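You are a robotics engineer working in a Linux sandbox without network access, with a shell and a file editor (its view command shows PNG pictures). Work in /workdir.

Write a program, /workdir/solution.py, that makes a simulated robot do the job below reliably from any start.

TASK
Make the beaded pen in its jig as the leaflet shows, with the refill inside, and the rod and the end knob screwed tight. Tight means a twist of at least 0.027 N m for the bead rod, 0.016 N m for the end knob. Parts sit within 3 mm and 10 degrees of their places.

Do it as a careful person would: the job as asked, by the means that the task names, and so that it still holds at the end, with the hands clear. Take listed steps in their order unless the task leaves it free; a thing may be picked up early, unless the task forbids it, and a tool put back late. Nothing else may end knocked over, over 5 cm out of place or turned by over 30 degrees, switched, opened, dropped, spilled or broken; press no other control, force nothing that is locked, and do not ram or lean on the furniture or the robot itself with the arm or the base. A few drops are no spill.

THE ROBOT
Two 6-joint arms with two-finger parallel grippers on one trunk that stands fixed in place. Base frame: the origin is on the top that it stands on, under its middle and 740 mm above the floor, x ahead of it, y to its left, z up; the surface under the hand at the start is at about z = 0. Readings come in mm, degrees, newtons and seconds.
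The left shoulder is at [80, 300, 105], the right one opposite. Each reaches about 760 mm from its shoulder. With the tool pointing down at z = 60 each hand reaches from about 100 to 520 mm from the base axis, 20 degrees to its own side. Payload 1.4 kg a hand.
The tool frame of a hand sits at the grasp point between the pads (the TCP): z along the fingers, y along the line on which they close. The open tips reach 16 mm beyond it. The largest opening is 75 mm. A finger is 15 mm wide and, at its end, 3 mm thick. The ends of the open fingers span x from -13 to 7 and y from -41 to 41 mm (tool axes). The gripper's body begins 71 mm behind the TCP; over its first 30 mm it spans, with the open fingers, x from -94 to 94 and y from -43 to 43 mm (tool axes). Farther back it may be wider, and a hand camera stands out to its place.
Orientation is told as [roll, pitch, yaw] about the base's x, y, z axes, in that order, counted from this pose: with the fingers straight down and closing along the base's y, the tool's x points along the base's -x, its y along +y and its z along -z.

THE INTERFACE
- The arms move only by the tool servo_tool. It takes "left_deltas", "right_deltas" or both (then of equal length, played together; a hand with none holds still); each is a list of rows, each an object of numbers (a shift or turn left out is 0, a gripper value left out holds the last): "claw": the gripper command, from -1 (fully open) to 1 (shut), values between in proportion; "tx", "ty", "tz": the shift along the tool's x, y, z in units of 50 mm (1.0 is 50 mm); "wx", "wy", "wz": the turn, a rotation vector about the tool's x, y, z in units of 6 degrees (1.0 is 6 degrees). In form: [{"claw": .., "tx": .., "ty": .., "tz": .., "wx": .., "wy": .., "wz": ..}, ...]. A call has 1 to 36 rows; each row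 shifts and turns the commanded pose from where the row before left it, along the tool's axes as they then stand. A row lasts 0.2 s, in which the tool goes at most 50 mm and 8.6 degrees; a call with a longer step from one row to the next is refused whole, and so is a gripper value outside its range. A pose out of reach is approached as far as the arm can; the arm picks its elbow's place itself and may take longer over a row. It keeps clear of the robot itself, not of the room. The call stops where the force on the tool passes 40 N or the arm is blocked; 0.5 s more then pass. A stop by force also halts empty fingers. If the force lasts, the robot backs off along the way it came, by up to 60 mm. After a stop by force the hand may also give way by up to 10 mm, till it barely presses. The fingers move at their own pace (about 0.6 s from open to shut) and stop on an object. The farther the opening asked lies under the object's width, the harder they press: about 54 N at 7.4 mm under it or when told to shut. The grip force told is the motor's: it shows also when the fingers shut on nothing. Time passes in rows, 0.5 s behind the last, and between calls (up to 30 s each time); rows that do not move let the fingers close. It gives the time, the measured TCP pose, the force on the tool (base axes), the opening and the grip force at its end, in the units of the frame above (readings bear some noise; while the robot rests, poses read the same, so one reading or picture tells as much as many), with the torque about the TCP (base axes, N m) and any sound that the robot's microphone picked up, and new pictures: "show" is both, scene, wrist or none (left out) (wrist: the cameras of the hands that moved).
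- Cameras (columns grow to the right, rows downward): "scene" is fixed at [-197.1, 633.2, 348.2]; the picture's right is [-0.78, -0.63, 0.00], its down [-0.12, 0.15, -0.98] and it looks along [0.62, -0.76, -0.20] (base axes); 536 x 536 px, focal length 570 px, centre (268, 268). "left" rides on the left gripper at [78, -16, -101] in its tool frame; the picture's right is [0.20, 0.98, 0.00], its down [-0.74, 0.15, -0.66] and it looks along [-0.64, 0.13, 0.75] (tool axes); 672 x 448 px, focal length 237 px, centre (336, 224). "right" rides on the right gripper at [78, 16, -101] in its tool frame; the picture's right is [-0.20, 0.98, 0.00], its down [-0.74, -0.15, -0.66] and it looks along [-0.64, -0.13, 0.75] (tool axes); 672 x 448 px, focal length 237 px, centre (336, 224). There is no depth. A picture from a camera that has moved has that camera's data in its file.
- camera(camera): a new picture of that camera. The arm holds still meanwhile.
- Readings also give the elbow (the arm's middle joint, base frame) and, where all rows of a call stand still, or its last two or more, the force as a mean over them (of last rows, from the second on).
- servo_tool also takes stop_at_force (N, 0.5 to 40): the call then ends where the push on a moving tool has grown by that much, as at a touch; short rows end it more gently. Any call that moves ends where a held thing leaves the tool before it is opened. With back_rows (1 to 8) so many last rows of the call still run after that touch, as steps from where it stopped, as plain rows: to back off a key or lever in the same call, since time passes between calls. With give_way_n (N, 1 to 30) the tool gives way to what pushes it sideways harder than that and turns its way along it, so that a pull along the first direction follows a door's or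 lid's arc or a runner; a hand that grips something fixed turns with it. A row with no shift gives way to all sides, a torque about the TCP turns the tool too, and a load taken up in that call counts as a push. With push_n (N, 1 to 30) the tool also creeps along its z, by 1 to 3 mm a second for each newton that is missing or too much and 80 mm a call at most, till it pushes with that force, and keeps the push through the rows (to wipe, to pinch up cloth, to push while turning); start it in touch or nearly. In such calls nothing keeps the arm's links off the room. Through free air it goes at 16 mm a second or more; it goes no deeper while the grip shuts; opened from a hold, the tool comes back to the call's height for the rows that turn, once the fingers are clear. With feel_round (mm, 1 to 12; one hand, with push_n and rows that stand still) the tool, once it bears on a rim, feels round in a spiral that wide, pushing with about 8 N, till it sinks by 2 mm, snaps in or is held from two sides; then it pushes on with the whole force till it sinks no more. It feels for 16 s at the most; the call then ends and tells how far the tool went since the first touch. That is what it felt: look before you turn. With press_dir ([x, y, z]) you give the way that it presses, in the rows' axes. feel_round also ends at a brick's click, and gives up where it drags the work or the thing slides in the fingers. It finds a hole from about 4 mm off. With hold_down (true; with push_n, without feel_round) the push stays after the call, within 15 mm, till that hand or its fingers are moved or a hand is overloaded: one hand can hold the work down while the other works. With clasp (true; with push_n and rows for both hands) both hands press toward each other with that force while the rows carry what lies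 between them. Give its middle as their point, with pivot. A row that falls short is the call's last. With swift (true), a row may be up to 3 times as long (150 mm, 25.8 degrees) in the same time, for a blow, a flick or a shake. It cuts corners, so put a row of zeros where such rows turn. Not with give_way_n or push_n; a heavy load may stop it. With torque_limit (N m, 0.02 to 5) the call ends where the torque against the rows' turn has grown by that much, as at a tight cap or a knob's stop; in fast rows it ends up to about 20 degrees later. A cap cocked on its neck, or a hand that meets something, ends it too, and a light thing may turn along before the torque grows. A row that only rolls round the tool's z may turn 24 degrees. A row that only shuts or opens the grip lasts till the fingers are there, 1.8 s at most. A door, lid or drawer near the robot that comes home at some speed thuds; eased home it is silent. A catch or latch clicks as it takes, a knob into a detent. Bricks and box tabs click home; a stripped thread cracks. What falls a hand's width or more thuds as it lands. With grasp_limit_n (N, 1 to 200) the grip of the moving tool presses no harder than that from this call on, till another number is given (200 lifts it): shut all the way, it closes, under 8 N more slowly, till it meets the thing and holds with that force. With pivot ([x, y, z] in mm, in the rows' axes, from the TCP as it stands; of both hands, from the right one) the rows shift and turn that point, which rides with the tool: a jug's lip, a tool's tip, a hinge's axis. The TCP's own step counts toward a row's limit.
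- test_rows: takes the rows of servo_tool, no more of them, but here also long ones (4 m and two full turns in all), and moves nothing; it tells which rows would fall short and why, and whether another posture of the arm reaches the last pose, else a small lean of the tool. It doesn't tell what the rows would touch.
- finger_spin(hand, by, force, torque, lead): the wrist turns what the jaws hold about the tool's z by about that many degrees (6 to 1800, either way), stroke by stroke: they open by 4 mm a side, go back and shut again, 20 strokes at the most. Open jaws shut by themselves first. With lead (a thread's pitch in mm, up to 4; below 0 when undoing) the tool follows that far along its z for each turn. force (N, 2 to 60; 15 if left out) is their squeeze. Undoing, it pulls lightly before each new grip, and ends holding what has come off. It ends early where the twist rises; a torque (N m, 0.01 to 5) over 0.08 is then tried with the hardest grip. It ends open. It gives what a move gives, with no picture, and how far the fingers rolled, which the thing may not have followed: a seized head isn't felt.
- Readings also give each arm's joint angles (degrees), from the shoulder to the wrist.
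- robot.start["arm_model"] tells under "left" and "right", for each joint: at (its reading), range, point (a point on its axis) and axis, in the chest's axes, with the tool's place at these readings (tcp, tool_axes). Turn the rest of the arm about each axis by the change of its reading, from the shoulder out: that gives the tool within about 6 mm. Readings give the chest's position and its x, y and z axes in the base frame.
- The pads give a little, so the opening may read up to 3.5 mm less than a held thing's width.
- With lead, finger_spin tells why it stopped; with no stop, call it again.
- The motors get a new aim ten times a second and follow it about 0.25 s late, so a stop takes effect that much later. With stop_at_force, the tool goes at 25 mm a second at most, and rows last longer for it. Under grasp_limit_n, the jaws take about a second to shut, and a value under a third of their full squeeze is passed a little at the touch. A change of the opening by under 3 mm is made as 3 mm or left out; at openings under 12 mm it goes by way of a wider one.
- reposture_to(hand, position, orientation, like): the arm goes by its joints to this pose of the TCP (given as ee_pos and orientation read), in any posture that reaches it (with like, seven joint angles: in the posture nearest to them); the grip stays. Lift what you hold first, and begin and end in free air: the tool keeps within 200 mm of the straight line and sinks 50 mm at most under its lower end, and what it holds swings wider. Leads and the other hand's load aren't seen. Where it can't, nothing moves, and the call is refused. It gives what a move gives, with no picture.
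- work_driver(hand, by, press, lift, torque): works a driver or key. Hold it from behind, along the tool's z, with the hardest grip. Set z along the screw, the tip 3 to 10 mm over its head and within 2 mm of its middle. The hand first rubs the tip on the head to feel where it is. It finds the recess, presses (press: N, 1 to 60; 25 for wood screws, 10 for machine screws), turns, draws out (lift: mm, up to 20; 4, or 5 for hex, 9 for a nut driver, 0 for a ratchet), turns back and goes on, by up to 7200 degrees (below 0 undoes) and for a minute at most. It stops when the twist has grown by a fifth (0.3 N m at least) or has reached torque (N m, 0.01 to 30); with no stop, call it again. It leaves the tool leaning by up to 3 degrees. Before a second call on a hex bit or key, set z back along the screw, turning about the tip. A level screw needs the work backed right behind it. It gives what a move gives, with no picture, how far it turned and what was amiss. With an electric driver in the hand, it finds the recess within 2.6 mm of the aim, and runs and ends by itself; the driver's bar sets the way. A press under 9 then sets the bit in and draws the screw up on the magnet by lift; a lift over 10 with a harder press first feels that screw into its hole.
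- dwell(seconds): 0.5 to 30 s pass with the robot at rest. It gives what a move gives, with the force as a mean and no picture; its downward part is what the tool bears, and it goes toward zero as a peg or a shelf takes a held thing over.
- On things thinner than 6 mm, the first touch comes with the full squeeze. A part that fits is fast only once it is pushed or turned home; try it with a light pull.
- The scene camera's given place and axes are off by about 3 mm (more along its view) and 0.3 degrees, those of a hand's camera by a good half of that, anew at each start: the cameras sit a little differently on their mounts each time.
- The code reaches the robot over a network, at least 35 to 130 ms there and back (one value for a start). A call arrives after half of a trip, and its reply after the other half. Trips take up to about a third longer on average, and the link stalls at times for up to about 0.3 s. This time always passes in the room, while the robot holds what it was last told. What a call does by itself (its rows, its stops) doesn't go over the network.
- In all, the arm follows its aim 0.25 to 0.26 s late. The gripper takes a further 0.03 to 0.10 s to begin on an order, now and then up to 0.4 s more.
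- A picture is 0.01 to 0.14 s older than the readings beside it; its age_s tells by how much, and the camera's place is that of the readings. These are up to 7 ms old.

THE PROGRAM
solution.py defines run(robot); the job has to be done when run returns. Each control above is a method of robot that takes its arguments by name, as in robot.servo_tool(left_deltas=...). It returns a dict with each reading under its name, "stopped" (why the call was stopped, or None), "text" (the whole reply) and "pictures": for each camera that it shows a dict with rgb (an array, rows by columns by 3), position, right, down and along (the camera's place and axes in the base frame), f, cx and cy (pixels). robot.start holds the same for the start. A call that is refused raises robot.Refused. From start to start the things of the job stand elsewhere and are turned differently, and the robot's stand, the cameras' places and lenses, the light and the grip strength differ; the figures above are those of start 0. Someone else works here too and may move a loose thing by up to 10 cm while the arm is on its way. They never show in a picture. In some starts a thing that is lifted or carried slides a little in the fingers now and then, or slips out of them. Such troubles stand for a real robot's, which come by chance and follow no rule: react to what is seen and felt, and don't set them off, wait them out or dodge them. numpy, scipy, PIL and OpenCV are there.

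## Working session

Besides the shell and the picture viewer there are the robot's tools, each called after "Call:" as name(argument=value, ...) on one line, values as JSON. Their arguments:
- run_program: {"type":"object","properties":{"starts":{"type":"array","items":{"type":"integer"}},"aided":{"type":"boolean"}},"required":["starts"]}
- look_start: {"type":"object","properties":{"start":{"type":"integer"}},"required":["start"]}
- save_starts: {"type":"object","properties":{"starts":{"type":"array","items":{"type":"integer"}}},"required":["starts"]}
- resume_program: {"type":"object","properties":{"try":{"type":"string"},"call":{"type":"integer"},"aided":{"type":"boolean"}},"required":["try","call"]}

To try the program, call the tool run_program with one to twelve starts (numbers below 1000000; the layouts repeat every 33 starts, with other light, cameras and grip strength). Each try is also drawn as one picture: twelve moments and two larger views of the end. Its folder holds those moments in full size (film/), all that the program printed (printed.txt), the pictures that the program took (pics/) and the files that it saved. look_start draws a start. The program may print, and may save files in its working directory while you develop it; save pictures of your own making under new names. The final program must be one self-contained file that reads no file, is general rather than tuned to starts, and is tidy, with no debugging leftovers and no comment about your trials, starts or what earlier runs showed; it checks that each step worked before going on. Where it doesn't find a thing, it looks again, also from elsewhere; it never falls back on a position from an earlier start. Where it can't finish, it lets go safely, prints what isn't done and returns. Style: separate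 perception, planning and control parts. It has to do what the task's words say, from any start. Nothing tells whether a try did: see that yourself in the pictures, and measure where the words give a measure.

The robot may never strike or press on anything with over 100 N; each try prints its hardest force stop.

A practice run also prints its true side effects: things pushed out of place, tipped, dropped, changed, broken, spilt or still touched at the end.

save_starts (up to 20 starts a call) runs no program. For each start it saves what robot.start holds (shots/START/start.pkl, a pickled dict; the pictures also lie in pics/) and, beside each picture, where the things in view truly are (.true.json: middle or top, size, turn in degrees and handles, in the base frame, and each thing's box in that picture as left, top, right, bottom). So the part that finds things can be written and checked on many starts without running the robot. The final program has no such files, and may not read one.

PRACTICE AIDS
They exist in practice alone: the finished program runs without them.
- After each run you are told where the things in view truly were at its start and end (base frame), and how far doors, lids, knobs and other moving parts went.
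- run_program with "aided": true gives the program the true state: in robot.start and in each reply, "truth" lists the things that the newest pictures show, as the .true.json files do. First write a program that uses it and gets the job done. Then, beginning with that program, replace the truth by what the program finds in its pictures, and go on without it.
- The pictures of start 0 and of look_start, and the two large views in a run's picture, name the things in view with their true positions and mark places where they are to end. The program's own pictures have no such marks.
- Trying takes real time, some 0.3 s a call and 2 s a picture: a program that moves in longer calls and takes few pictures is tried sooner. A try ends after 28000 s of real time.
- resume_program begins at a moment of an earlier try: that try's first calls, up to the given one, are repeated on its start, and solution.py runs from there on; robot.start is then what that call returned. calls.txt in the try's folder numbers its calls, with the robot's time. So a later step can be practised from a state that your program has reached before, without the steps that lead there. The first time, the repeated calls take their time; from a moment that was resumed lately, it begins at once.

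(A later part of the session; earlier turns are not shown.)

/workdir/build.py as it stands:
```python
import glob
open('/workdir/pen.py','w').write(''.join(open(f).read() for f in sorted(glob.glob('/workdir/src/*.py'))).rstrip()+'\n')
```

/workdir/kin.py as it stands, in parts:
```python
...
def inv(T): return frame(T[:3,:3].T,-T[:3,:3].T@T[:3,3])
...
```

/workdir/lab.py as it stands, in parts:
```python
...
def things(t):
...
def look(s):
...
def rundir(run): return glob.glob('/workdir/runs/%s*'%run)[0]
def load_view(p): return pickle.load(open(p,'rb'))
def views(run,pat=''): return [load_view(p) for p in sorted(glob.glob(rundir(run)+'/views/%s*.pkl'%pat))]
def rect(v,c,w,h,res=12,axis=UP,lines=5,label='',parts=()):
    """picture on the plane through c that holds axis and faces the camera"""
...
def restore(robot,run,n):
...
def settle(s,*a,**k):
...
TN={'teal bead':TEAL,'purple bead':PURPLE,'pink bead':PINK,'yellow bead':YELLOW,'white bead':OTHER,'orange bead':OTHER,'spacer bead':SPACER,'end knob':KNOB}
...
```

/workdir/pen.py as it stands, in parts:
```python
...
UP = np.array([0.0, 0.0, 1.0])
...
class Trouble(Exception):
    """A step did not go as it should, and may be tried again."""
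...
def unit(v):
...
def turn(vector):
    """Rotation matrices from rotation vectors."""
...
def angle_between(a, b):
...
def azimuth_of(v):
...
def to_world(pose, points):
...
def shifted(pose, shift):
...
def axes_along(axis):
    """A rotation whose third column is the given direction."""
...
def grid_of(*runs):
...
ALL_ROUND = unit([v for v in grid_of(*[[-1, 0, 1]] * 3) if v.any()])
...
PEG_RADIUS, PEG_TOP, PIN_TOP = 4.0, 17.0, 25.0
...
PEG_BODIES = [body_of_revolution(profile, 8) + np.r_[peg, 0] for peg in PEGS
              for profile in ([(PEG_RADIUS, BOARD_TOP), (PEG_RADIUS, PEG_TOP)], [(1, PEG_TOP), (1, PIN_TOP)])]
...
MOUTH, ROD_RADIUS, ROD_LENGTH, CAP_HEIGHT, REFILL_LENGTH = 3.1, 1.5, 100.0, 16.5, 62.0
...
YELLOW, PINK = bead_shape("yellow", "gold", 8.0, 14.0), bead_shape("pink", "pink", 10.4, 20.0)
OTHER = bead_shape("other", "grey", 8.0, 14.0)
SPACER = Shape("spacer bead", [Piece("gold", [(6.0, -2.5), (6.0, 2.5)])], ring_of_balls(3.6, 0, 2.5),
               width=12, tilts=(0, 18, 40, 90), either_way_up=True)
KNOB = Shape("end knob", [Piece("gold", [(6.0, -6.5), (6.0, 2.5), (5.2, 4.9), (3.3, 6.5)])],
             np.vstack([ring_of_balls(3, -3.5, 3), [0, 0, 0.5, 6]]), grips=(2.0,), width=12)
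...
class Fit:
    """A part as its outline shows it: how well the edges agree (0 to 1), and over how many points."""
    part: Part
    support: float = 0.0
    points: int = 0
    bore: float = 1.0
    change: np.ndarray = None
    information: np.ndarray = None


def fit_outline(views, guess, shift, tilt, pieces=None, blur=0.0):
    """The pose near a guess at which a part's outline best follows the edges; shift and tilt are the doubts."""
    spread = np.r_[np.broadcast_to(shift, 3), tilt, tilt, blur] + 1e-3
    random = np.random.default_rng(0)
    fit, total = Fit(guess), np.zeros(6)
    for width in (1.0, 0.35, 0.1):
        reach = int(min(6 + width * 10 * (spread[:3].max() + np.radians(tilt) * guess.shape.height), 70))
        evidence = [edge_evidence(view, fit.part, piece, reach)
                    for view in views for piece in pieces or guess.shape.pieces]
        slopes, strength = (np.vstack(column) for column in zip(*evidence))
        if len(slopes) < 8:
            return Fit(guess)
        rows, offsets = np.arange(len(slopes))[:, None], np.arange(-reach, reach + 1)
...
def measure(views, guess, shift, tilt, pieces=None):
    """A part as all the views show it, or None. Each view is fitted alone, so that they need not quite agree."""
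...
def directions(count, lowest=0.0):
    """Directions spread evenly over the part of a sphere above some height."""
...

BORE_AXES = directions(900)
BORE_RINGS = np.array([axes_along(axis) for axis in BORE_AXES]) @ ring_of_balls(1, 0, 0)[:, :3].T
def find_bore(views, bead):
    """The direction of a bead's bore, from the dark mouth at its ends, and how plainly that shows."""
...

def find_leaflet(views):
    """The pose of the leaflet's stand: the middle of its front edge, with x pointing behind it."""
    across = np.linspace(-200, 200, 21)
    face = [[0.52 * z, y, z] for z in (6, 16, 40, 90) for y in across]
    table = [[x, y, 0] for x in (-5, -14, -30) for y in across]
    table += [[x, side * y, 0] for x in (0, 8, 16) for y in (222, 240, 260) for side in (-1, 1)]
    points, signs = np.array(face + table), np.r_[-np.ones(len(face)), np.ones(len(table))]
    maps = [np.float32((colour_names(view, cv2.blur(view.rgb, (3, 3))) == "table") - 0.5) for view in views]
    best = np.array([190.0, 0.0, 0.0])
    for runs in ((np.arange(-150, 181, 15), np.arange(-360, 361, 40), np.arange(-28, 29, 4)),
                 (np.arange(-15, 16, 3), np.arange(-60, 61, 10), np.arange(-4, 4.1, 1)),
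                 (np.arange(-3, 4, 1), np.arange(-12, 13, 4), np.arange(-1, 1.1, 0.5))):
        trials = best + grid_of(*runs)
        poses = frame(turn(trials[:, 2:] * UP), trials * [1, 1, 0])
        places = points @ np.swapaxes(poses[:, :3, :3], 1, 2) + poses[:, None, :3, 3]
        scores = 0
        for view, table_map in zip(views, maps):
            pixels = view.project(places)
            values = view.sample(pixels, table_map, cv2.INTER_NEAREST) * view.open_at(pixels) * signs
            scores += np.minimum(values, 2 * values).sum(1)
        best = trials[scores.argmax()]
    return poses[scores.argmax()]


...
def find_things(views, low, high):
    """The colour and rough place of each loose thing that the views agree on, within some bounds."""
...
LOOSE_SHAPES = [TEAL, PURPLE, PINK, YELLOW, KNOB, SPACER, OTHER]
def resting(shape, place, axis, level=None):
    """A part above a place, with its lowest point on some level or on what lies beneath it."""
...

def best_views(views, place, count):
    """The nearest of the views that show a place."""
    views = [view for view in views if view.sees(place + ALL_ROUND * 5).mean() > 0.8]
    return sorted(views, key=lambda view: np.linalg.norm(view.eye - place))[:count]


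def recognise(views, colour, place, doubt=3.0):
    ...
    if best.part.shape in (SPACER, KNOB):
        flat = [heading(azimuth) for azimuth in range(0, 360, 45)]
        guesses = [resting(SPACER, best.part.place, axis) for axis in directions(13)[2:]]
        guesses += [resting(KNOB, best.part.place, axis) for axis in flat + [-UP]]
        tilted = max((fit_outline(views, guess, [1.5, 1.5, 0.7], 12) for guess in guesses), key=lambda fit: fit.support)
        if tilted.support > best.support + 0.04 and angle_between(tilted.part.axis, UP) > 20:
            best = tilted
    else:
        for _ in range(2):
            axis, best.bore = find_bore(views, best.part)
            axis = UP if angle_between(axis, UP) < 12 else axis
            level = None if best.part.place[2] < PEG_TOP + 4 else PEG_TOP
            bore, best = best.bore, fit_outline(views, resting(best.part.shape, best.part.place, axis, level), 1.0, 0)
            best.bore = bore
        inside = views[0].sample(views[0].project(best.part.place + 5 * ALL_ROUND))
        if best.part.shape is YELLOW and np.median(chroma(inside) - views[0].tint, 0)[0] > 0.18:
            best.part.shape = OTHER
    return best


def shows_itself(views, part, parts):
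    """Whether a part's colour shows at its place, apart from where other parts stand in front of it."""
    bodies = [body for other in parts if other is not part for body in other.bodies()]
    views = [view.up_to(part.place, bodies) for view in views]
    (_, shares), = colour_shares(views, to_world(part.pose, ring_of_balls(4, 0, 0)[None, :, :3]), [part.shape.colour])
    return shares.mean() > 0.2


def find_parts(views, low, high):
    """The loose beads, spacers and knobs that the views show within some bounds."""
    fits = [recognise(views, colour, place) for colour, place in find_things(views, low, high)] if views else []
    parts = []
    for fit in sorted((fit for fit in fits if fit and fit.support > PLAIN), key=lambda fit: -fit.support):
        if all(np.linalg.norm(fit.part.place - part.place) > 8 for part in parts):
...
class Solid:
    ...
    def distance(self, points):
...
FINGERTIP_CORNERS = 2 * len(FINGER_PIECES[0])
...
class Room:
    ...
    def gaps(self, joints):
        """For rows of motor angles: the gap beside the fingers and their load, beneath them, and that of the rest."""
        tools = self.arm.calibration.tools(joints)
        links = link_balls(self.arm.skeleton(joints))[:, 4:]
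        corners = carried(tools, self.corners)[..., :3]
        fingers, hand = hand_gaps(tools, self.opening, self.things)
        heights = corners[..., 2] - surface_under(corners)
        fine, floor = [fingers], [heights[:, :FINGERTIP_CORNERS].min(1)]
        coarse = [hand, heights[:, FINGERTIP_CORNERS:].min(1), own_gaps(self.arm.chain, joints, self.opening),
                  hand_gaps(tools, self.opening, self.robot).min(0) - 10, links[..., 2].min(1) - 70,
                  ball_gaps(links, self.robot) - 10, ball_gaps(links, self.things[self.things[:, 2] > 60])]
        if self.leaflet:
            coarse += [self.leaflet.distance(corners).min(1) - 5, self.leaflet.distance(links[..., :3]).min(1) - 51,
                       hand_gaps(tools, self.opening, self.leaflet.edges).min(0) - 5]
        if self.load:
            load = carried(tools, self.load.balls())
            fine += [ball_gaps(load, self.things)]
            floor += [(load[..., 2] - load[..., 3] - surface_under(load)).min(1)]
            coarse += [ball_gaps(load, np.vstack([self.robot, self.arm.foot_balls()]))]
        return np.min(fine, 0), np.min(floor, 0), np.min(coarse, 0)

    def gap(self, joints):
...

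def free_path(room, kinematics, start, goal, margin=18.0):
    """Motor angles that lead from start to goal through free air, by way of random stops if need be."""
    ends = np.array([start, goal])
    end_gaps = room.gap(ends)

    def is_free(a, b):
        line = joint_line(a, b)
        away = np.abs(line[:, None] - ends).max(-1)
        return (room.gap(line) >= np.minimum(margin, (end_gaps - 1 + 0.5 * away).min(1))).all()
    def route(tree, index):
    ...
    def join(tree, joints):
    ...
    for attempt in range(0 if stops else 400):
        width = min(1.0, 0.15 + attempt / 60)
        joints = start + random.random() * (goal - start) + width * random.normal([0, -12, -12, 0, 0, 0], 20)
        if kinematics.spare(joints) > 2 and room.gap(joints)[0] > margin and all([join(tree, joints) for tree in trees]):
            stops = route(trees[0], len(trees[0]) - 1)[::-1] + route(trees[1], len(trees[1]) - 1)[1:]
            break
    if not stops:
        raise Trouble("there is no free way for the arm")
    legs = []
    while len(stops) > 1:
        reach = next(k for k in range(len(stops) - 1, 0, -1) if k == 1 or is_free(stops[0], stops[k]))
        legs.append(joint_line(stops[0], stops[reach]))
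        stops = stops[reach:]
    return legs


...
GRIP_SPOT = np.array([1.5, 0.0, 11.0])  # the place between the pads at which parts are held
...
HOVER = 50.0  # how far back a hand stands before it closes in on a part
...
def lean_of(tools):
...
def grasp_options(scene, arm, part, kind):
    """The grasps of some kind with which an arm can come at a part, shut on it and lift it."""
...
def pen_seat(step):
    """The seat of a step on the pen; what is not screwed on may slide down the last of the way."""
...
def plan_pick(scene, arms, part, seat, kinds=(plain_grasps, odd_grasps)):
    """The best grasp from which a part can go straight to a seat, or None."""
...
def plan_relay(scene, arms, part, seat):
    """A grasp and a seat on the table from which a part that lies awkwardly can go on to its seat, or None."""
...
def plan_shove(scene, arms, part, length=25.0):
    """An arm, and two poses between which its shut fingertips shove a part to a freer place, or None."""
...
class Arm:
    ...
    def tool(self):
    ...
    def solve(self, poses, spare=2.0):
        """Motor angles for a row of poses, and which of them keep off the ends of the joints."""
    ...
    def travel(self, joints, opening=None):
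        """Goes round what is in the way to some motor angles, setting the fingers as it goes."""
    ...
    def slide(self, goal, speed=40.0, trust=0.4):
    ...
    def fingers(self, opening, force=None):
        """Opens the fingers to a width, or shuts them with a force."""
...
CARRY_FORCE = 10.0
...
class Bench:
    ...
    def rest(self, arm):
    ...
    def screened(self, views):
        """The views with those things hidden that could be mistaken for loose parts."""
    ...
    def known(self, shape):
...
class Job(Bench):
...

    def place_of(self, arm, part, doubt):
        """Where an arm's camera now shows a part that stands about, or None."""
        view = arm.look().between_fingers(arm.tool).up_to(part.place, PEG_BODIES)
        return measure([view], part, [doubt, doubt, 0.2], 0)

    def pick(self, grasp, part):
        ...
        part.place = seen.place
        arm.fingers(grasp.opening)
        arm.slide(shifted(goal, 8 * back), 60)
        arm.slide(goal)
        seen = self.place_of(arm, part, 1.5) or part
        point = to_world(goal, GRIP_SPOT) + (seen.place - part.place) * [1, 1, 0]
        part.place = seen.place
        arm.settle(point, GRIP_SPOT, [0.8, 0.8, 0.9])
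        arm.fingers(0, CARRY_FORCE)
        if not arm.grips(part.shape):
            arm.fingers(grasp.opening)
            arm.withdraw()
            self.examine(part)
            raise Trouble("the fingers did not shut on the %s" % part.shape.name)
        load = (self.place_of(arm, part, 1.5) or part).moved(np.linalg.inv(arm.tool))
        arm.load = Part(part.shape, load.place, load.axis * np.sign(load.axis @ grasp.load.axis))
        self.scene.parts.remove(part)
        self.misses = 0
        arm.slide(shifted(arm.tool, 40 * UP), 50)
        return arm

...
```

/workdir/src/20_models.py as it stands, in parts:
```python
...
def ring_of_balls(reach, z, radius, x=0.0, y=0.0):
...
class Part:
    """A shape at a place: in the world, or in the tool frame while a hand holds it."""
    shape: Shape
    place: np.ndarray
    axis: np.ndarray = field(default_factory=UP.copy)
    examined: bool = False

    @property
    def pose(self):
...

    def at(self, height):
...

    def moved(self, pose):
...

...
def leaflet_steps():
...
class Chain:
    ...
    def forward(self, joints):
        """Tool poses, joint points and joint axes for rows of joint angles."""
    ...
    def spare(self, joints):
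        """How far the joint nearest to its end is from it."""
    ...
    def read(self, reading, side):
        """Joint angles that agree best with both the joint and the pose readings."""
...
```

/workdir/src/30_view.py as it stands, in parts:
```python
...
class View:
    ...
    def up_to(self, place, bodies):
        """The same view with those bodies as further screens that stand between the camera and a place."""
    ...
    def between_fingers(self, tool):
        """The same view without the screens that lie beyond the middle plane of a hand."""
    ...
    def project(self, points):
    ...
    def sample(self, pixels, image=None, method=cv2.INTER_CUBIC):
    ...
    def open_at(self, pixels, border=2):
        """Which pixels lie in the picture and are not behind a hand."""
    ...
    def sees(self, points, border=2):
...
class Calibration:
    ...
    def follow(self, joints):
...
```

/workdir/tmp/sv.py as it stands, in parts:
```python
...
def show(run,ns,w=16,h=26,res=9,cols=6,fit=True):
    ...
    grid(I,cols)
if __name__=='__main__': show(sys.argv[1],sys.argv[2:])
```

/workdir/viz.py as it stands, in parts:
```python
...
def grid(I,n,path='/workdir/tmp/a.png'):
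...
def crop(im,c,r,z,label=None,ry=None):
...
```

View /workdir/tmp/a.png

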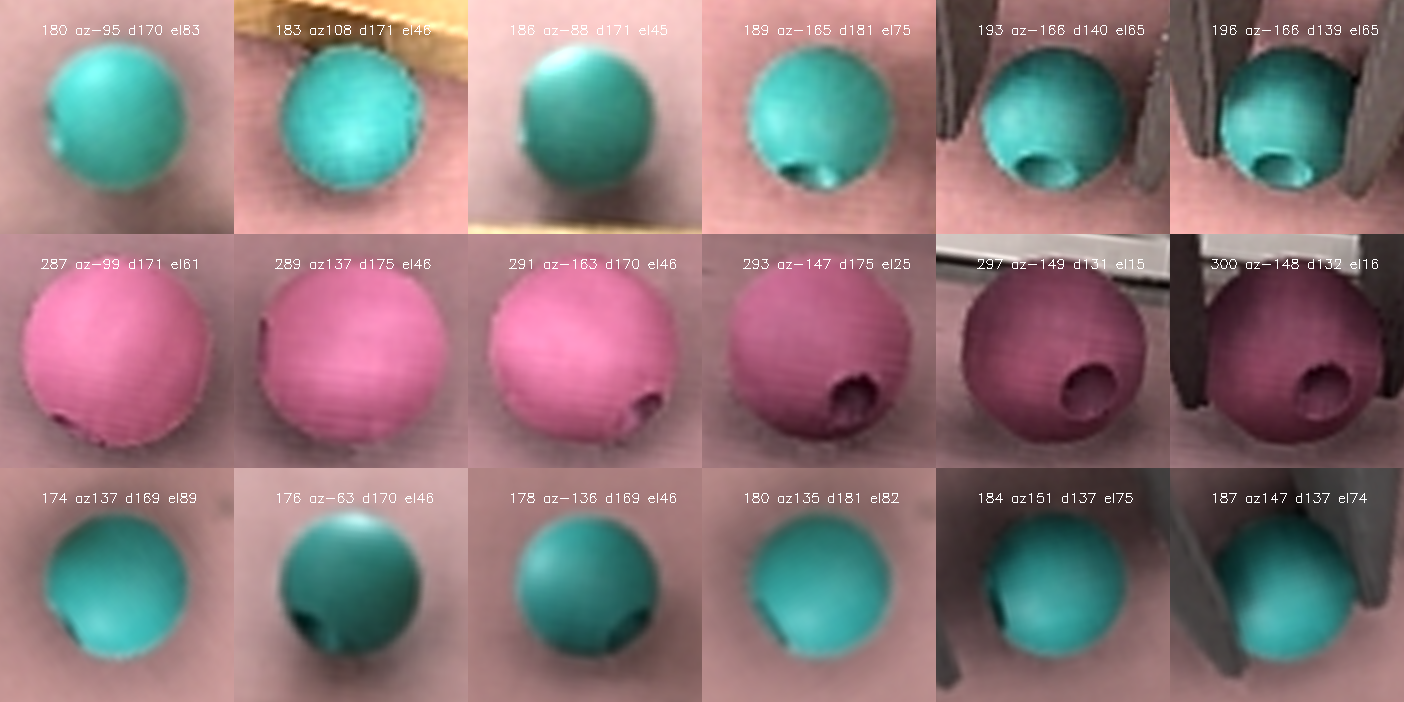

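```bash
cd /workdir && cat > tmp/b2.py <<'E'
"""collect bead cases: (name, views, part, true tilt, later pick views)"""
import sys; sys.path.insert(0,'/workdir')
from lab import *
def small(v,c):
    w=copy.copy(v); p=np.round(v.project(c)).astype(int); x0,y0=np.clip(p-50,0,None); w.rgb=v.rgb[y0:y0+100,x0:x0+100].copy(); w.hidden=v.hidden[y0:y0+100,x0:x0+100].copy()
    w.rgb=np.pad(w.rgb,((0,100-w.rgb.shape[0]),(0,100-w.rgb.shape[1]),(0,0))); w.hidden=np.pad(w.hidden,((0,100-w.hidden.shape[0]),(0,100-w.hidden.shape[1])),constant_values=1)
    w.middle=v.middle-[x0,y0]
    for k in ('truth','pen','other','load'): w.__dict__.pop(k,None)
    return w
C=[]
for d in sorted(glob.glob('/workdir/runs/03[2-5]*')):
    sets=[]
    for f in glob.glob(d+'/spot_*.pkl'):
        vs,shape,low,high,T,O=pickle.load(open(f,'rb'))
        if shape.is_ball: sets.append((f.split('/')[-1][5:-4],vs,[t for v in vs for t in things(v.truth) if t['name']==shape.name][-1:],O))
    st=sorted(glob.glob(d+'/state_3?.pkl'))
    if st and os.path.exists(d+'/survey_left.pkl'):
        job=pickle.load(open(st[0],'rb'))[0]; vs=[v for s in('left','right') for v in pickle.load(open(d+'/survey_%s.pkl'%s,'rb'))[0] if v.screws]
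        first=views(d.split('/')[-1],'03')+views(d.split('/')[-1],'04'); T={t['name']:t for v in first for t in things(v.truth)}
        sets.append(('survey',job.screened(vs),[t for n,t in T.items() if n in TN and TN[n].is_ball and TN[n] is not OTHER],job.robot.O))
    for name,vs,T,O in sets:
        for t in T:
            c=np.array(t['centre'])-O; sh=TN[t['name']]; near=[v.up_to(c,PEG_BODIES) for v in best_views(vs,c,4)]
            if not near or c[2]<0 or c[2]>30: continue
            f=fit_outline(near,Part(sh,c),1.0,0)
            if f.support<.35: continue
            C.append((d.split('/')[-1]+' '+name,[small(v,c) for v in near],f.part,min(t['tilt'],180-t['tilt'])))
pickle.dump(C,open('tmp/beads.pkl','wb')); print(len(C),sum(c[3]>10 for c in C))
E
python3 tmp/b2.py; cat > tmp/b3.py <<'E'
import sys; sys.path.insert(0,'/workdir')
from lab import *
from viz import grid
PATCH=grid_of(*[np.linspace(-1,1,41)]*2).reshape(41,41,2)
DISC=np.vstack([[0,0,0]]+[ring_of_balls(r,0,0)[:,:3]@turn([0,0,22.5*k]) for k,r in enumerate((0.4,0.7,0.9))])
AXES=directions(2500); FR=np.array([axes_along(a) for a in AXES])
def blemishes(view,bead):
    radius=bead.shape.width/2; place=fit_outline([view],bead,0.7,0).part.place; axes=axes_along(view.eye-place)
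    pixels=view.project(place+radius*PATCH@axes[:,:2].T)
    shades=np.log(view.sample(pixels).clip(0)+20); u,v=np.moveaxis(PATCH,-1,0); r2=u*u+v*v
    inside=(r2<(1-EDGE/radius)**2)&view.open_at(pixels)
    w=np.sqrt(np.maximum(1-r2,0))
    terms=np.stack([u**0,u,v,w,u*u,v*v,u*v,u*w,v*w,u**3,v**3,u*u*v,u*v*v,r2**6,u*r2**6,v*r2**6][:NT],-1)
    trust=inside*1.0
    for _ in range(5):
        model=terms@np.linalg.lstsq((terms*trust[...,None]).reshape(-1,NT),(shades*trust[...,None]).reshape(-1,3),rcond=None)[0]
        res=shades-model
        trust=inside/np.sqrt(1+(np.linalg.norm(res,axis=-1)/0.06)**2)**1.5
    size=np.linalg.norm(np.where(res<0,res,BR*res),axis=-1)
    return axes,np.float32(inside*(size**2/(size**2+S0**2)-B0))
def find_bore2(views,bead,show=None):
    radius,half=bead.shape.width/2,bead.shape.height/2; scores=0
    for view in views:
        axes,marks=blemishes(view,bead); facing=AXES@axes[:,2]
        spots=np.sign(facing)[:,None,None]*(half*AXES[:,None]+MR*DISC@np.swapaxes(FR,1,2))@axes[:,:2]/radius
        val=cv2.remap(marks,np.float32(20+20*spots[...,::-1]),None,cv2.INTER_LINEAR).mean(1)
        scores=scores+val*np.abs(facing)**PW*(170/np.linalg.norm(view.eye-bead.place))**2
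        if show is not None: show.append(np.hstack([rect(view,bead.place,11,11,res=5,axis=axes[:,1],lines=0)[:110,:110],cv2.resize(np.uint8(np.clip(marks.T[::-1]+B0,0,1)*255),(110,110))[...,None].repeat(3,2)]))
    best=scores.argmax(); near=AXES@AXES[best]
    shares=np.maximum(scores-scores[best]+0.15*abs(scores[best]),0)*(np.abs(near)>.96)*np.sign(near)
    return unit(shares@AXES+1e-9*AXES[best]),scores[best],scores[best]-scores[np.abs(near)<.9].max()
EDGE,NT,BR,S0,B0,MR,PW=0.6,13,0.5,0.15,0.2,2.8,0.7
C=pickle.load(open('tmp/beads.pkl','rb'))
tl=lambda a:min(angle_between(a,UP),angle_between(a,-UP))
if __name__=='__main__':
    for a in sys.argv[1:]: exec(a)
    E=[];I=[]
    for name,vs,p,t in C:
        a0,s0=find_bore(vs,p); a,s,m=find_bore2(vs,p); E.append((t,tl(a0)-t,tl(a)-t,s,m))
        if t>10 or abs(tl(a)-t)>10: print('%-22s %s true %d old %.0f/%.0f new %.0f/%.0f s %.2f m %.2f'%(name,p.shape.name[:4],t,tl(a0),azimuth_of(a0),tl(a),azimuth_of(a),s,m))
    E=np.array(E); up=E[:,0]<=10
    print('upright n',up.sum(),'old',np.percentile(np.abs(E[up,1]),[50,90,100]),'new',np.percentile(np.abs(E[up,2]),[50,90,100]),'score',np.percentile(E[up,3],[0,10,50]))
E
python3 tmp/b3.py
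```

```text
126 36
032_start0 269         pink true 57 old 53/-92 new 55/-90 s 1.44 m 1.27
032_start0 survey      pink true 57 old 57/-94 new 56/-89 s 0.28 m 0.25
033_start12 185        teal true 80 old 80/39 new 77/39 s 0.49 m 0.31
033_start12 survey     teal true 80 old 82/16 new 82/29 s 0.13 m 0.08
033_start15 244        pink true 79 old 75/-145 new 76/-146 s 0.89 m 0.78
033_start15 survey     pink true 79 old 75/-145 new 76/-144 s 0.40 m 0.36
033_start25 402        purp true 80 old 81/14 new 82/35 s 0.34 m 0.19
033_start25 survey     purp true 80 old 81/39 new 73/26 s -0.00 m 0.01
034_start15 251        pink true 79 old 74/-144 new 76/-145 s 0.87 m 0.68
034_start15 survey     pink true 79 old 75/-144 new 76/-144 s 0.40 m 0.34
034_start20 429        purp true 0 old 4/-157 new 10/173 s 0.91 m 0.36
034_start27 survey     yell true 60 old 60/130 new 57/133 s 0.47 m 0.29
034_start7 survey      pink true 79 old 77/125 new 76/127 s 0.44 m 0.36
035_start10 564        yell true 80 old 89/-159 new 81/38 s 0.26 m 0.15
035_start10 284        pink true 79 old 82/49 new 78/49 s 0.18 m 0.18
035_start10 571        yell true 80 old 81/24 new 82/31 s 0.20 m 0.08
035_start10 173        teal true 80 old 63/-7 new 67/-94 s 0.10 m 0.06
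035_start10 291        pink true 79 old 75/18 new 82/56 s 0.29 m 0.26
035_start10 490        yell true 80 old 88/33 new 83/39 s 0.13 m 0.05
035_start10 179        teal true 80 old 77/-120 new 79/-104 s 0.38 m 0.29
035_start10 389        pink true 79 old 84/107 new 82/107 s 0.47 m 0.41
035_start10 528        yell true 80 old 86/32 new 85/35 s 0.28 m 0.13
035_start10 556        yell true 80 old 85/24 new 82/35 s 0.15 m 0.04
035_start18 508        yell true 80 old 73/-136 new 79/-134 s 0.22 m 0.13
035_start18 247        teal true 80 old 74/151 new 78/155 s 0.72 m 0.54
035_start18 171        teal true 80 old 79/82 new 78/85 s 0.20 m 0.13
035_start18 517        yell true 80 old 77/-130 new 77/-130 s 0.33 m 0.22
035_start18 487        yell true 80 old 83/-101 new 82/-100 s 0.31 m 0.19
035_start18 178        teal true 80 old 69/-5 new 79/84 s 0.65 m 0.51
035_start18 survey     yell true 80 old 81/-100 new 82/-98 s 0.25 m 0.15
035_start27 317        yell true 60 old 59/133 new 58/135 s 0.73 m 0.52
035_start27 survey     yell true 60 old 60/131 new 58/134 s 0.48 m 0.32
035_start7 365         pink true 79 old 76/126 new 76/126 s 1.16 m 1.05
035_start7 177         teal true 80 old 76/179 new 77/-178 s 0.83 m 0.60
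035_start7 261         teal true 80 old 81/117 new 79/118 s 0.74 m 0.48
035_start7 186         teal true 80 old 50/-1 new 80/-171 s 0.27 m 0.26
035_start7 survey      pink true 79 old 76/125 new 76/127 s 0.46 m 0.40
upright n 90 old [ 2.48  4.21 65.66] new [ 4.89  7.77 10.2 ] score [0.05 0.36 0.63]
```

```bash
cd /workdir && cat > tmp/b4.py <<'E'
import sys; sys.path.insert(0,'/workdir/tmp'); sys.path.insert(0,'/workdir')
import b3
from b3 import *
from functools import lru_cache
_fo=b3.fit_outline; M={}
def fo(vs,b,*a):
    k=id(vs[0])
    if k not in M: M[k]=_fo(vs,b,*a)
    return M[k]
b3.fit_outline=fo
groups=[('033_start12',),('033_start25',),('035_start10 5','035_start10 490'),('035_start10 284','035_start10 291'),('035_start10 17',),('035_start18 17',),('035_start18 5',),('035_start7 177','035_start7 186'),('033_start15','034_start15')]
def ev():
    R=[(n,t,*find_bore2(vs,p)) for n,vs,p,t in C]
    up=np.array([tl(r[2]) for r in R if r[1]<=10]); ly=np.array([tl(r[2])-r[1] for r in R if r[1]>10]); cons=[]
    for g in groups:
        A=np.array([r[2] for r in R if r[1]>10 and r[0].startswith(g)]); m=np.linalg.svd(A)[2][0]; cons+=[min(angle_between(a,m),angle_between(a,-m)) for a in A]
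    return 'up %s lying %.1f max %.0f cons %.1f max %.0f'%(np.percentile(up,[50,90,100]).round(1),np.sqrt((ly**2).mean()),np.abs(ly).max(),np.sqrt(np.mean(np.square(cons))),max(cons))
base=dict(EDGE=0.6,NT=13,BR=.5,S0=.15,B0=.2,MR=2.8,PW=.7)
for a in sys.argv[1:]:
    for k,v in {**base,**eval('dict(%s)'%a)}.items(): setattr(b3,k,v)
    print('%-40s'%a,ev(),flush=True)
E
export OMP_NUM_THREADS=1; python3 tmp/b4.py "" EDGE=0.3 EDGE=0.9 NT=9 NT=16 BR=0.2 BR=0.9 S0=0.1 > tmp/o1.txt & python3 tmp/b4.py S0=0.25 B0=0.1 B0=0.3 MR=2.4 MR=3.2 PW=0.3 PW=1.0 > tmp/o2.txt; wait; cat tmp/o1.txt tmp/o2.txt
```

```text
                                         up [ 4.9  7.8 10.2] lying 3.4 max 13 cons 4.1 max 7
EDGE=0.3                                 up [ 4.1  6.9 10. ] lying 3.0 max 13 cons 3.9 max 8
EDGE=0.9                                 up [ 5.5  8.8 11.6] lying 3.6 max 12 cons 3.9 max 7
NT=9                                     up [3.7 5.9 8.5] lying 3.2 max 13 cons 3.7 max 8
NT=16                                    up [ 5.   7.6 11.1] lying 3.2 max 13 cons 4.0 max 8
BR=0.2                                   up [ 3.7  5.7 12.1] lying 4.2 max 19 cons 13.3 max 43
BR=0.9                                   up [ 6.8 11.1 13.3] lying 4.4 max 13 cons 4.2 max 8
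S0=0.1                                   up [ 6.   9.1 10.7] lying 4.1 max 14 cons 3.9 max 7
S0=0.25                                  up [4.1 6.7 9.2] lying 2.8 max 10 cons 4.5 max 8
B0=0.1                                   up [ 5.2  7.9 10.1] lying 3.9 max 14 cons 4.0 max 8
B0=0.3                                   up [ 4.5  7.4 10.5] lying 2.8 max 11 cons 4.1 max 7
MR=2.4                                   up [ 4.8  7.7 11.5] lying 4.0 max 13 cons 4.8 max 9
MR=3.2                                   up [ 4.8  8.  10.6] lying 2.7 max 10 cons 3.4 max 6
PW=0.3                                   up [ 4.1  6.9 10.7] lying 2.8 max 12 cons 4.3 max 8
PW=1.0                                   up [ 5.5  8.2 10.7] lying 3.9 max 13 cons 4.0 max 7
```

```bash
cd /workdir && export OMP_NUM_THREADS=1; python3 tmp/b4.py "EDGE=.4,NT=9,BR=.35,S0=.2,B0=.25,MR=3.1,PW=.5" "EDGE=.4,NT=9,BR=.4,S0=.22,B0=.2,MR=3.1,PW=.4" "EDGE=.3,NT=9,BR=.35,S0=.2,B0=.15,MR=3.1,PW=.5" > tmp/o1.txt & python3 tmp/b4.py "EDGE=.4,NT=4,BR=.35,S0=.25,B0=.25,MR=3.1,PW=.5" "EDGE=.4,NT=9,BR=.3,S0=.25,B0=.15,MR=3.1,PW=.5" "EDGE=.5,NT=9,BR=.45,S0=.3,B0=.12,MR=3.1,PW=.5" > tmp/o2.txt; wait; cat tmp/o1.txt tmp/o2.txt; sed -n 135,360p src/30_view.py | grep -n "def \|class "
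```

```text
EDGE=.4,NT=9,BR=.35,S0=.2,B0=.25,MR=3.1,PW=.5 up [2.3 4.3 5.8] lying 2.3 max 7 cons 3.7 max 7
EDGE=.4,NT=9,BR=.4,S0=.22,B0=.2,MR=3.1,PW=.4 up [2.3 4.3 5.9] lying 2.4 max 8 cons 3.8 max 7
EDGE=.3,NT=9,BR=.35,S0=.2,B0=.15,MR=3.1,PW=.5 up [2.4 4.5 7.6] lying 2.3 max 10 cons 3.6 max 8
EDGE=.4,NT=4,BR=.35,S0=.25,B0=.25,MR=3.1,PW=.5 up [ 1.5  2.8 14.2] lying 2.8 max 8 cons 9.6 max 28
EDGE=.4,NT=9,BR=.3,S0=.25,B0=.15,MR=3.1,PW=.5 up [2.3 4.3 7.1] lying 2.2 max 7 cons 3.6 max 7
EDGE=.5,NT=9,BR=.45,S0=.3,B0=.12,MR=3.1,PW=.5 up [2.8 4.6 6.4] lying 2.3 max 9 cons 3.9 max 8
8:def peak_offset(before, at, after):
13:def find_screws(view, reach):
43:def find_fingertip(view, across):
61:def camera_on_tool(picture, tool, opening):
74:class Calibration:
86:    def __init__(self, kinematics):
93:    def reset(self):
97:    def follow(self, joints):
101:    def foot(self, state):
106:    def link_angles(self, joints, state, slack):
110:    def tools(self, joints, state=None, slack=None):
116:    def skeleton(self, joints):
120:    def motors(self, goals, guess):
129:    def age(self, joints):
139:    def linearise(self, view, points, state):
147:    def absorb(self, view, reach, about=None):
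166:    def place(self, view, state):
170:    def register(self, view):
183:    def align(self, views):
201:    def begin(self, views):
218:def find_base(calibrations):
```

```bash
cd /workdir && cat > tmp/c1.py <<'E'
import sys,re; sys.path.insert(0,'/workdir')
from lab import *
R=[]
for d in sorted(glob.glob('/workdir/runs/03[2-5]*')):
    f=d+'/log.txt' if os.path.exists(d+'/log.txt') else d+'/printed.txt'
    ns=sorted(int(os.path.basename(p)[:3]) for p in glob.glob(d+'/views/*.pkl'))
    for m in re.finditer(r'\[(\d+)\] PICK (spacer|end kn|yellow) \[([^\]]*)\]( t)?',open(f).read()):
        if m.group(4): continue
        n=next((k for k in ns if k>int(m.group(1))),None); v=load_view(glob.glob(d+'/views/%03d*'%n)[0]); c=np.array(m.group(3).split(),float)
        ts=[t for t in things(v.truth) if t['name'] in TN and np.linalg.norm((np.array(t['centre'])-v.O-c)[:2])<4]
        if not ts: continue
        w=v.between_fingers(v.tool).up_to(c,PEG_BODIES); true=TN[ts[0]['name']]; level=np.array(ts[0]['centre'])[2]+true.foot
        level=min((0,8,17),key=lambda l:abs(l-level))
        s={sh:fit_outline([w],resting(sh,c,UP,level),[2.5,2.5,.2],0,blur=.25).support for sh in(SPACER,KNOB,YELLOW)}
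        mg=s[true]-max(x for k,x in s.items() if k is not true); R.append((true.name,mg))
        if mg<.06 or true.name[:6]!=m.group(2): print(d[-11:],n,true.name,'as',m.group(2),np.round(list(s.values()),2))
for n in('spacer bead','end knob','yellow bead'): print(n,np.percentile([r[1] for r in R if r[0]==n],[0,10,50]),sum(r[0]==n for r in R))
E
python3 tmp/c1.py
```

```text
035_start14 228 end knob as spacer [0.52 0.63 0.39]
spacer bead [0.08 0.22 0.3 ] 50
end knob [0.09 0.11 0.13] 12
yellow bead [0.09 0.19 0.24] 13
```

```bash
cd /workdir && cat > tmp/e7.py <<'E'
import sys; sys.path.insert(0,'/workdir/tmp'); from ed import *
cut('40','BORE_AXES = directions(900)','def find_leaflet(','''BORE_AXES = directions(2500)
MOUTHS = np.vstack([[0, 0, 0]] + [ring_of_balls(MOUTH * share, 0, 0)[:, :3] for share in (0.4, 0.7, 0.9)])
MOUTHS = MOUTHS @ np.array([axes_along(axis).T for axis in BORE_AXES])


def blemishes(view, bead):
    """A square map of where a bead's face departs from smooth shading, and the axes of that map."""
    radius, place = bead.shape.width / 2, fit_outline([view], bead, 0.7, 0).part.place
    axes, (u, v) = axes_along(view.eye - place), np.meshgrid(*[np.linspace(-1, 1, 41)] * 2)
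    pixels = view.project(place + radius * np.stack([u, v], -1) @ axes[:, :2].T)
    shades = np.log(view.sample(pixels).clip(0) + 20).reshape(-1, 3)
    inside = ((np.hypot(u, v) < 1 - 0.4 / radius) & view.open_at(pixels)).ravel()
    w = np.sqrt(np.maximum(1 - u * u - v * v, 0))
    terms = np.stack([u ** 0, u, v, w, u * u, v * v, u * v, u * w, v * w], -1).reshape(-1, 9)
    trust = inside[:, None] * 1.0
    for _ in range(5):
        misses = shades - terms @ np.linalg.lstsq(terms * trust, shades * trust, rcond=None)[0]
        trust = (inside / (1 + (misses ** 2).sum(1) / 0.06 ** 2) ** 0.75)[:, None]
    size = (np.minimum(misses, 0.35 * misses) ** 2).sum(1)  # bright spots are mostly glints
    return np.float32(inside * (size / (size + 0.04) - 0.25)).reshape(u.shape), axes


def with_bore(views, bead):
    """A bead with its axis along the bore, as the mouths at the ends of that show it."""
    scores = 0
    for view in views:
        marks, axes = blemishes(view, bead)
        facing = BORE_AXES @ axes[:, 2]
        mouths = np.sign(facing)[:, None, None] * (bead.shape.height / 2 * BORE_AXES[:, None] + MOUTHS)
        found = view.sample(20 + 40 * mouths @ axes[:, :2] / bead.shape.width, marks, cv2.INTER_LINEAR).mean(1)
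        scores += found * np.sqrt(np.abs(facing)) * (170 / np.linalg.norm(view.eye - bead.place)) ** 2
    if scores.max() < 0.03:
        return bead
    nearness = BORE_AXES @ BORE_AXES[scores.argmax()]
    axis = unit((np.maximum(scores - 0.85 * scores.max(), 0) * (np.abs(nearness) > 0.96) * np.sign(nearness)) @ BORE_AXES)
    return replace(bead, axis=UP if angle_between(axis, UP) < 15 else axis)


''')
sub('40','''    bore: float = 1.0
''','')
cut('40','''        for _ in range(2):
            axis, best.bore''','        inside = views[0].sample','''        for _ in range(2):
            best = fit_outline(views, standing_for(best.part, best.part.shape, with_bore(views, best.part).axis), 1.0, 0)
''')
sub('40','''            best.part.shape = OTHER
    return best
''','''            best.part.shape = OTHER
    best.part.views = views
    return best


def second_look(view, part):
    """A part as one more close view shows it: a bead's bore is found again, and like parts are told apart."""
    part = replace(part, views=part.views + [view])
    if part.shape.is_ball:
        part = with_bore(part.views, part)
    if part.shape not in LOOSE_SHAPES or part.axis[2] < 0.99:
        return part
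    fits = [fit_outline([view], standing_for(part, shape, UP), [2.5, 2.5, 0.2], 0, blur=0.25)
            for shape in LOOSE_SHAPES if shape.colour == part.shape.colour]
    best = max(fits, key=lambda fit: fit.support + 0.04 * (fit.part.shape is part.shape)).part
    return part if best.shape is part.shape else best
''')
sub('40','''def best_views(''','''def standing_for(part, shape, axis):
    """A part of some shape and axis that rests where another does, on the surface or on a peg."""
    return resting(shape, part.place, axis, PEG_TOP if part.place[2] + part.shape.foot > PEG_TOP - 3 else None)


def best_views(''')
sub('20','''    examined: bool = False
''','''    examined: bool = False
    views: list = field(default_factory=list)
''')
cut('70','    def place_of(','        arm.fingers(0, CARRY_FORCE)','''    def follow(self, arm, part, doubt):
        """Brings a part's place up to date with a look from an arm; tells the view, if the part showed in it."""
        view = arm.look().between_fingers(arm.tool).up_to(part.place, PEG_BODIES)
        seen = measure([view], part, [doubt, doubt, 0.2], 0)
        if seen:
            part.place = seen.place
        return seen and view

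    def hover(self, grasp, part):
        """Stands a hand back from a part, and makes sure that the part is there and is what it was taken for."""
        arm = grasp.arm
        self.rest(arm.other)
        arm.travel(arm.solve(shifted(grasp.tool, -HOVER * grasp.tool[:3, 2]))[0][0], max(grasp.opening, 30))
        view = self.follow(arm, part, 2.5)
        self.scene.parts.remove(part)
        if view is None:
            raise Trouble("the %s is not where it was" % part.shape.name)
        seen = second_look(view, part)
        self.scene.parts.append(seen)
        if seen.shape is not part.shape or abs(seen.axis @ part.axis) < 0.9:
            raise Trouble("the %s looks different from close by" % part.shape.name)
        return seen

    def pick(self, grasp, part):
        """Takes a part and lifts it; tells the arm that holds it."""
        arm, planned = grasp.arm, part.place
        part = self.hover(grasp, part)
        goal = shifted(grasp.tool, (part.place - planned) * [1, 1, 0])
        arm.fingers(grasp.opening)
        arm.slide(shifted(goal, -8 * goal[:3, 2]), 60)
        arm.slide(goal)
        view = self.follow(arm, part, 1.5)
        if view and part.shape.is_ball:
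            part.axis = with_bore(part.views + [view], part).axis
        arm.settle(to_world(grasp.tool, GRIP_SPOT) + (part.place - planned) * [1, 1, 0], GRIP_SPOT, [0.8, 0.8, 0.9])
''')
sub('70','''        load = (self.place_of(arm, part, 1.5) or part).moved(np.linalg.inv(arm.tool))
''','''        self.follow(arm, part, 1.5)
        load = part.moved(np.linalg.inv(arm.tool))
''')
sub('50','''            coarse += [self.leaflet.distance(corners).min(1) - 5, self.leaflet.distance(links[..., :3]).min(1) - 51,
''','''            away = self.leaflet.distance(corners)
            fine += [away[:, :FINGERTIP_CORNERS].min(1)]
            coarse += [away[:, FINGERTIP_CORNERS:].min(1) - 5, self.leaflet.distance(links[..., :3]).min(1) - 51,
''')
cut('50','    random = np.random.default_rng(0)\n    trees','    legs = []','''    def join_trees():
        trees = [(start, None)], [(goal, None)]
        for joints in random_stops(room, kinematics, ends, margin):
            if all([join(tree, joints) for tree in trees]):
                return route(trees[0], len(trees[0]) - 1)[::-1] + route(trees[1], len(trees[1]) - 1)[1:]
        raise Trouble("there is no free way for the arm")

    stops = [start, goal] if is_free(start, goal) else join_trees()
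''')
sub('50','''def free_path(''','''def random_stops(room, kinematics, ends, margin, count=400):
    """Motor angles in free air round the way between two ends, those that make the least detour first."""
    random = np.random.default_rng(0)
    stops = ends[0] + random.random((count, 1)) * (ends[1] - ends[0])
    stops += np.linspace(0.15, 1, count)[:, None] * random.normal([0, -12, -12, 0, 0, 0], 20, (count, 6))
    stops = stops[(kinematics.spare(stops) > 2) & (room.gap(stops) > margin + 4)]
    places = np.hstack([kinematics.forward(np.vstack([ends, stops]))[0][:, :3, 3], 2 * np.vstack([ends, stops])])
    return stops[np.argsort(np.linalg.norm(places[2:, None] - places[:2], axis=-1).sum(1))]


def free_path(''')
E
python3 tmp/e7.py && python3 build.py && cat > tmp/q2.py <<'E'
import sys; sys.path.insert(0,'/workdir')
from lab import *
from viz import grid,crop
job=restore(None,'035_start10',571)[0]
for p in job.scene.parts: p.views=[]
part=job.known(YELLOW)[0]; seat=pen_seat(leaflet_steps()[6]); print(job.scene.leaflet.distance(part.place))
for kind in plain_grasps,odd_grasps:
    t=time.time(); g=plan_pick(job.scene,job.arms,part,seat,[kind]); print(g and (g.score,g.arm.side,lean_of(g.tool),g.tool[2,1],g.load.place,g.opening),time.time()-t,[len(grasp_options(job.scene,a,part,kind)) for a in job.arms])
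r=plan_relay(job.scene,job.arms,part,seat); print(r and (r[0].arm.side,lean_of(r[0].tool),r[1]))
t=time.time(); s=plan_shove(job.scene,job.arms,part); print(s and (s[0].side,s[1][:3,3],s[2][:3,3],lean_of(s[1])),time.time()-t)
I=[]
for n in 490,516,528,556:
    vs,shape,low,high,T,O=pickle.load(open(rundir('035_start10')+'/spot_%d.pkl'%n,'rb')); c=part.place
    print(n,low,high,[(a,b.round()) for a,b in find_things(vs,low,high) if np.linalg.norm(b-c)<20],[v.sees(c+ALL_ROUND*5).mean().round(1) for v in vs])
    for v in best_views(vs,c,2): I.append(crop((v.rgb*(1-.4*v.hidden[...,None])).astype(np.uint8),v.project(c),30,5,'%d'%n))
grid(I,4)
C=pickle.load(open('tmp/beads.pkl','rb')); tl=lambda a:min(angle_between(a,UP),angle_between(a,-UP))
for c in C: c[2].views=[]
E=np.array([tl(with_bore(vs,p).axis)-t for n,vs,p,t in C]); print(np.sort(np.abs(E))[-8:])
E
python3 tmp/q2.py
```

```text
11.670819860210997
(np.float64(1.8461919443295718), 'left', np.float64(40.00000000000001), np.float64(0.0), array([ 1.5,  0. , 11. ]), np.float64(28.0)) 1.0298857688903809 [2, 2]
(np.float64(2.8727748906867765), 'left', np.float64(39.60506950338849), np.float64(0.06786806083911773), array([ 1.5, -0. , 11. ]), np.float64(24.0)) 3.34968638420105 [15, 11]
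('left', np.float64(40.00000000000001), Seat(entry=array([-160.  ,   40.  ,   37.87]), end=array([-160.  ,   40.  ,    7.87]), drop=3.0, axis=array([-0.36,  0.79,  0.5 ])))
('right', array([131.66,  39.23,  18.37]), array([131.66,  72.23,  18.37]), np.float64(33.91091398286169)) 22.840314865112305
490 [ -48.34 -192.31] [191.66  47.69] [] [np.float64(0.0), np.float64(0.3), np.float64(1.0), np.float64(0.0)]
516 [-278.88 -481.14] [259.95 478.86] [('gold', array([139.,  58.,   4.]))] [np.float64(0.0), np.float64(0.3), np.float64(0.2), np.float64(0.0), np.float64(0.3), np.float64(0.3), np.float64(0.2), np.float64(0.0), np.float64(0.0), np.float64(0.0), np.float64(0.0), np.float64(0.0)]
528 [-210. -220.] [30. 20.] [] [np.float64(1.0), np.float64(1.0), np.float64(0.0)]
556 [ -50. -220.] [190.  20.] [] [np.float64(0.0), np.float64(1.0), np.float64(0.3)]
[ 2.33  2.47  3.61  4.42  4.56  5.46  6.96 80.  ]
```

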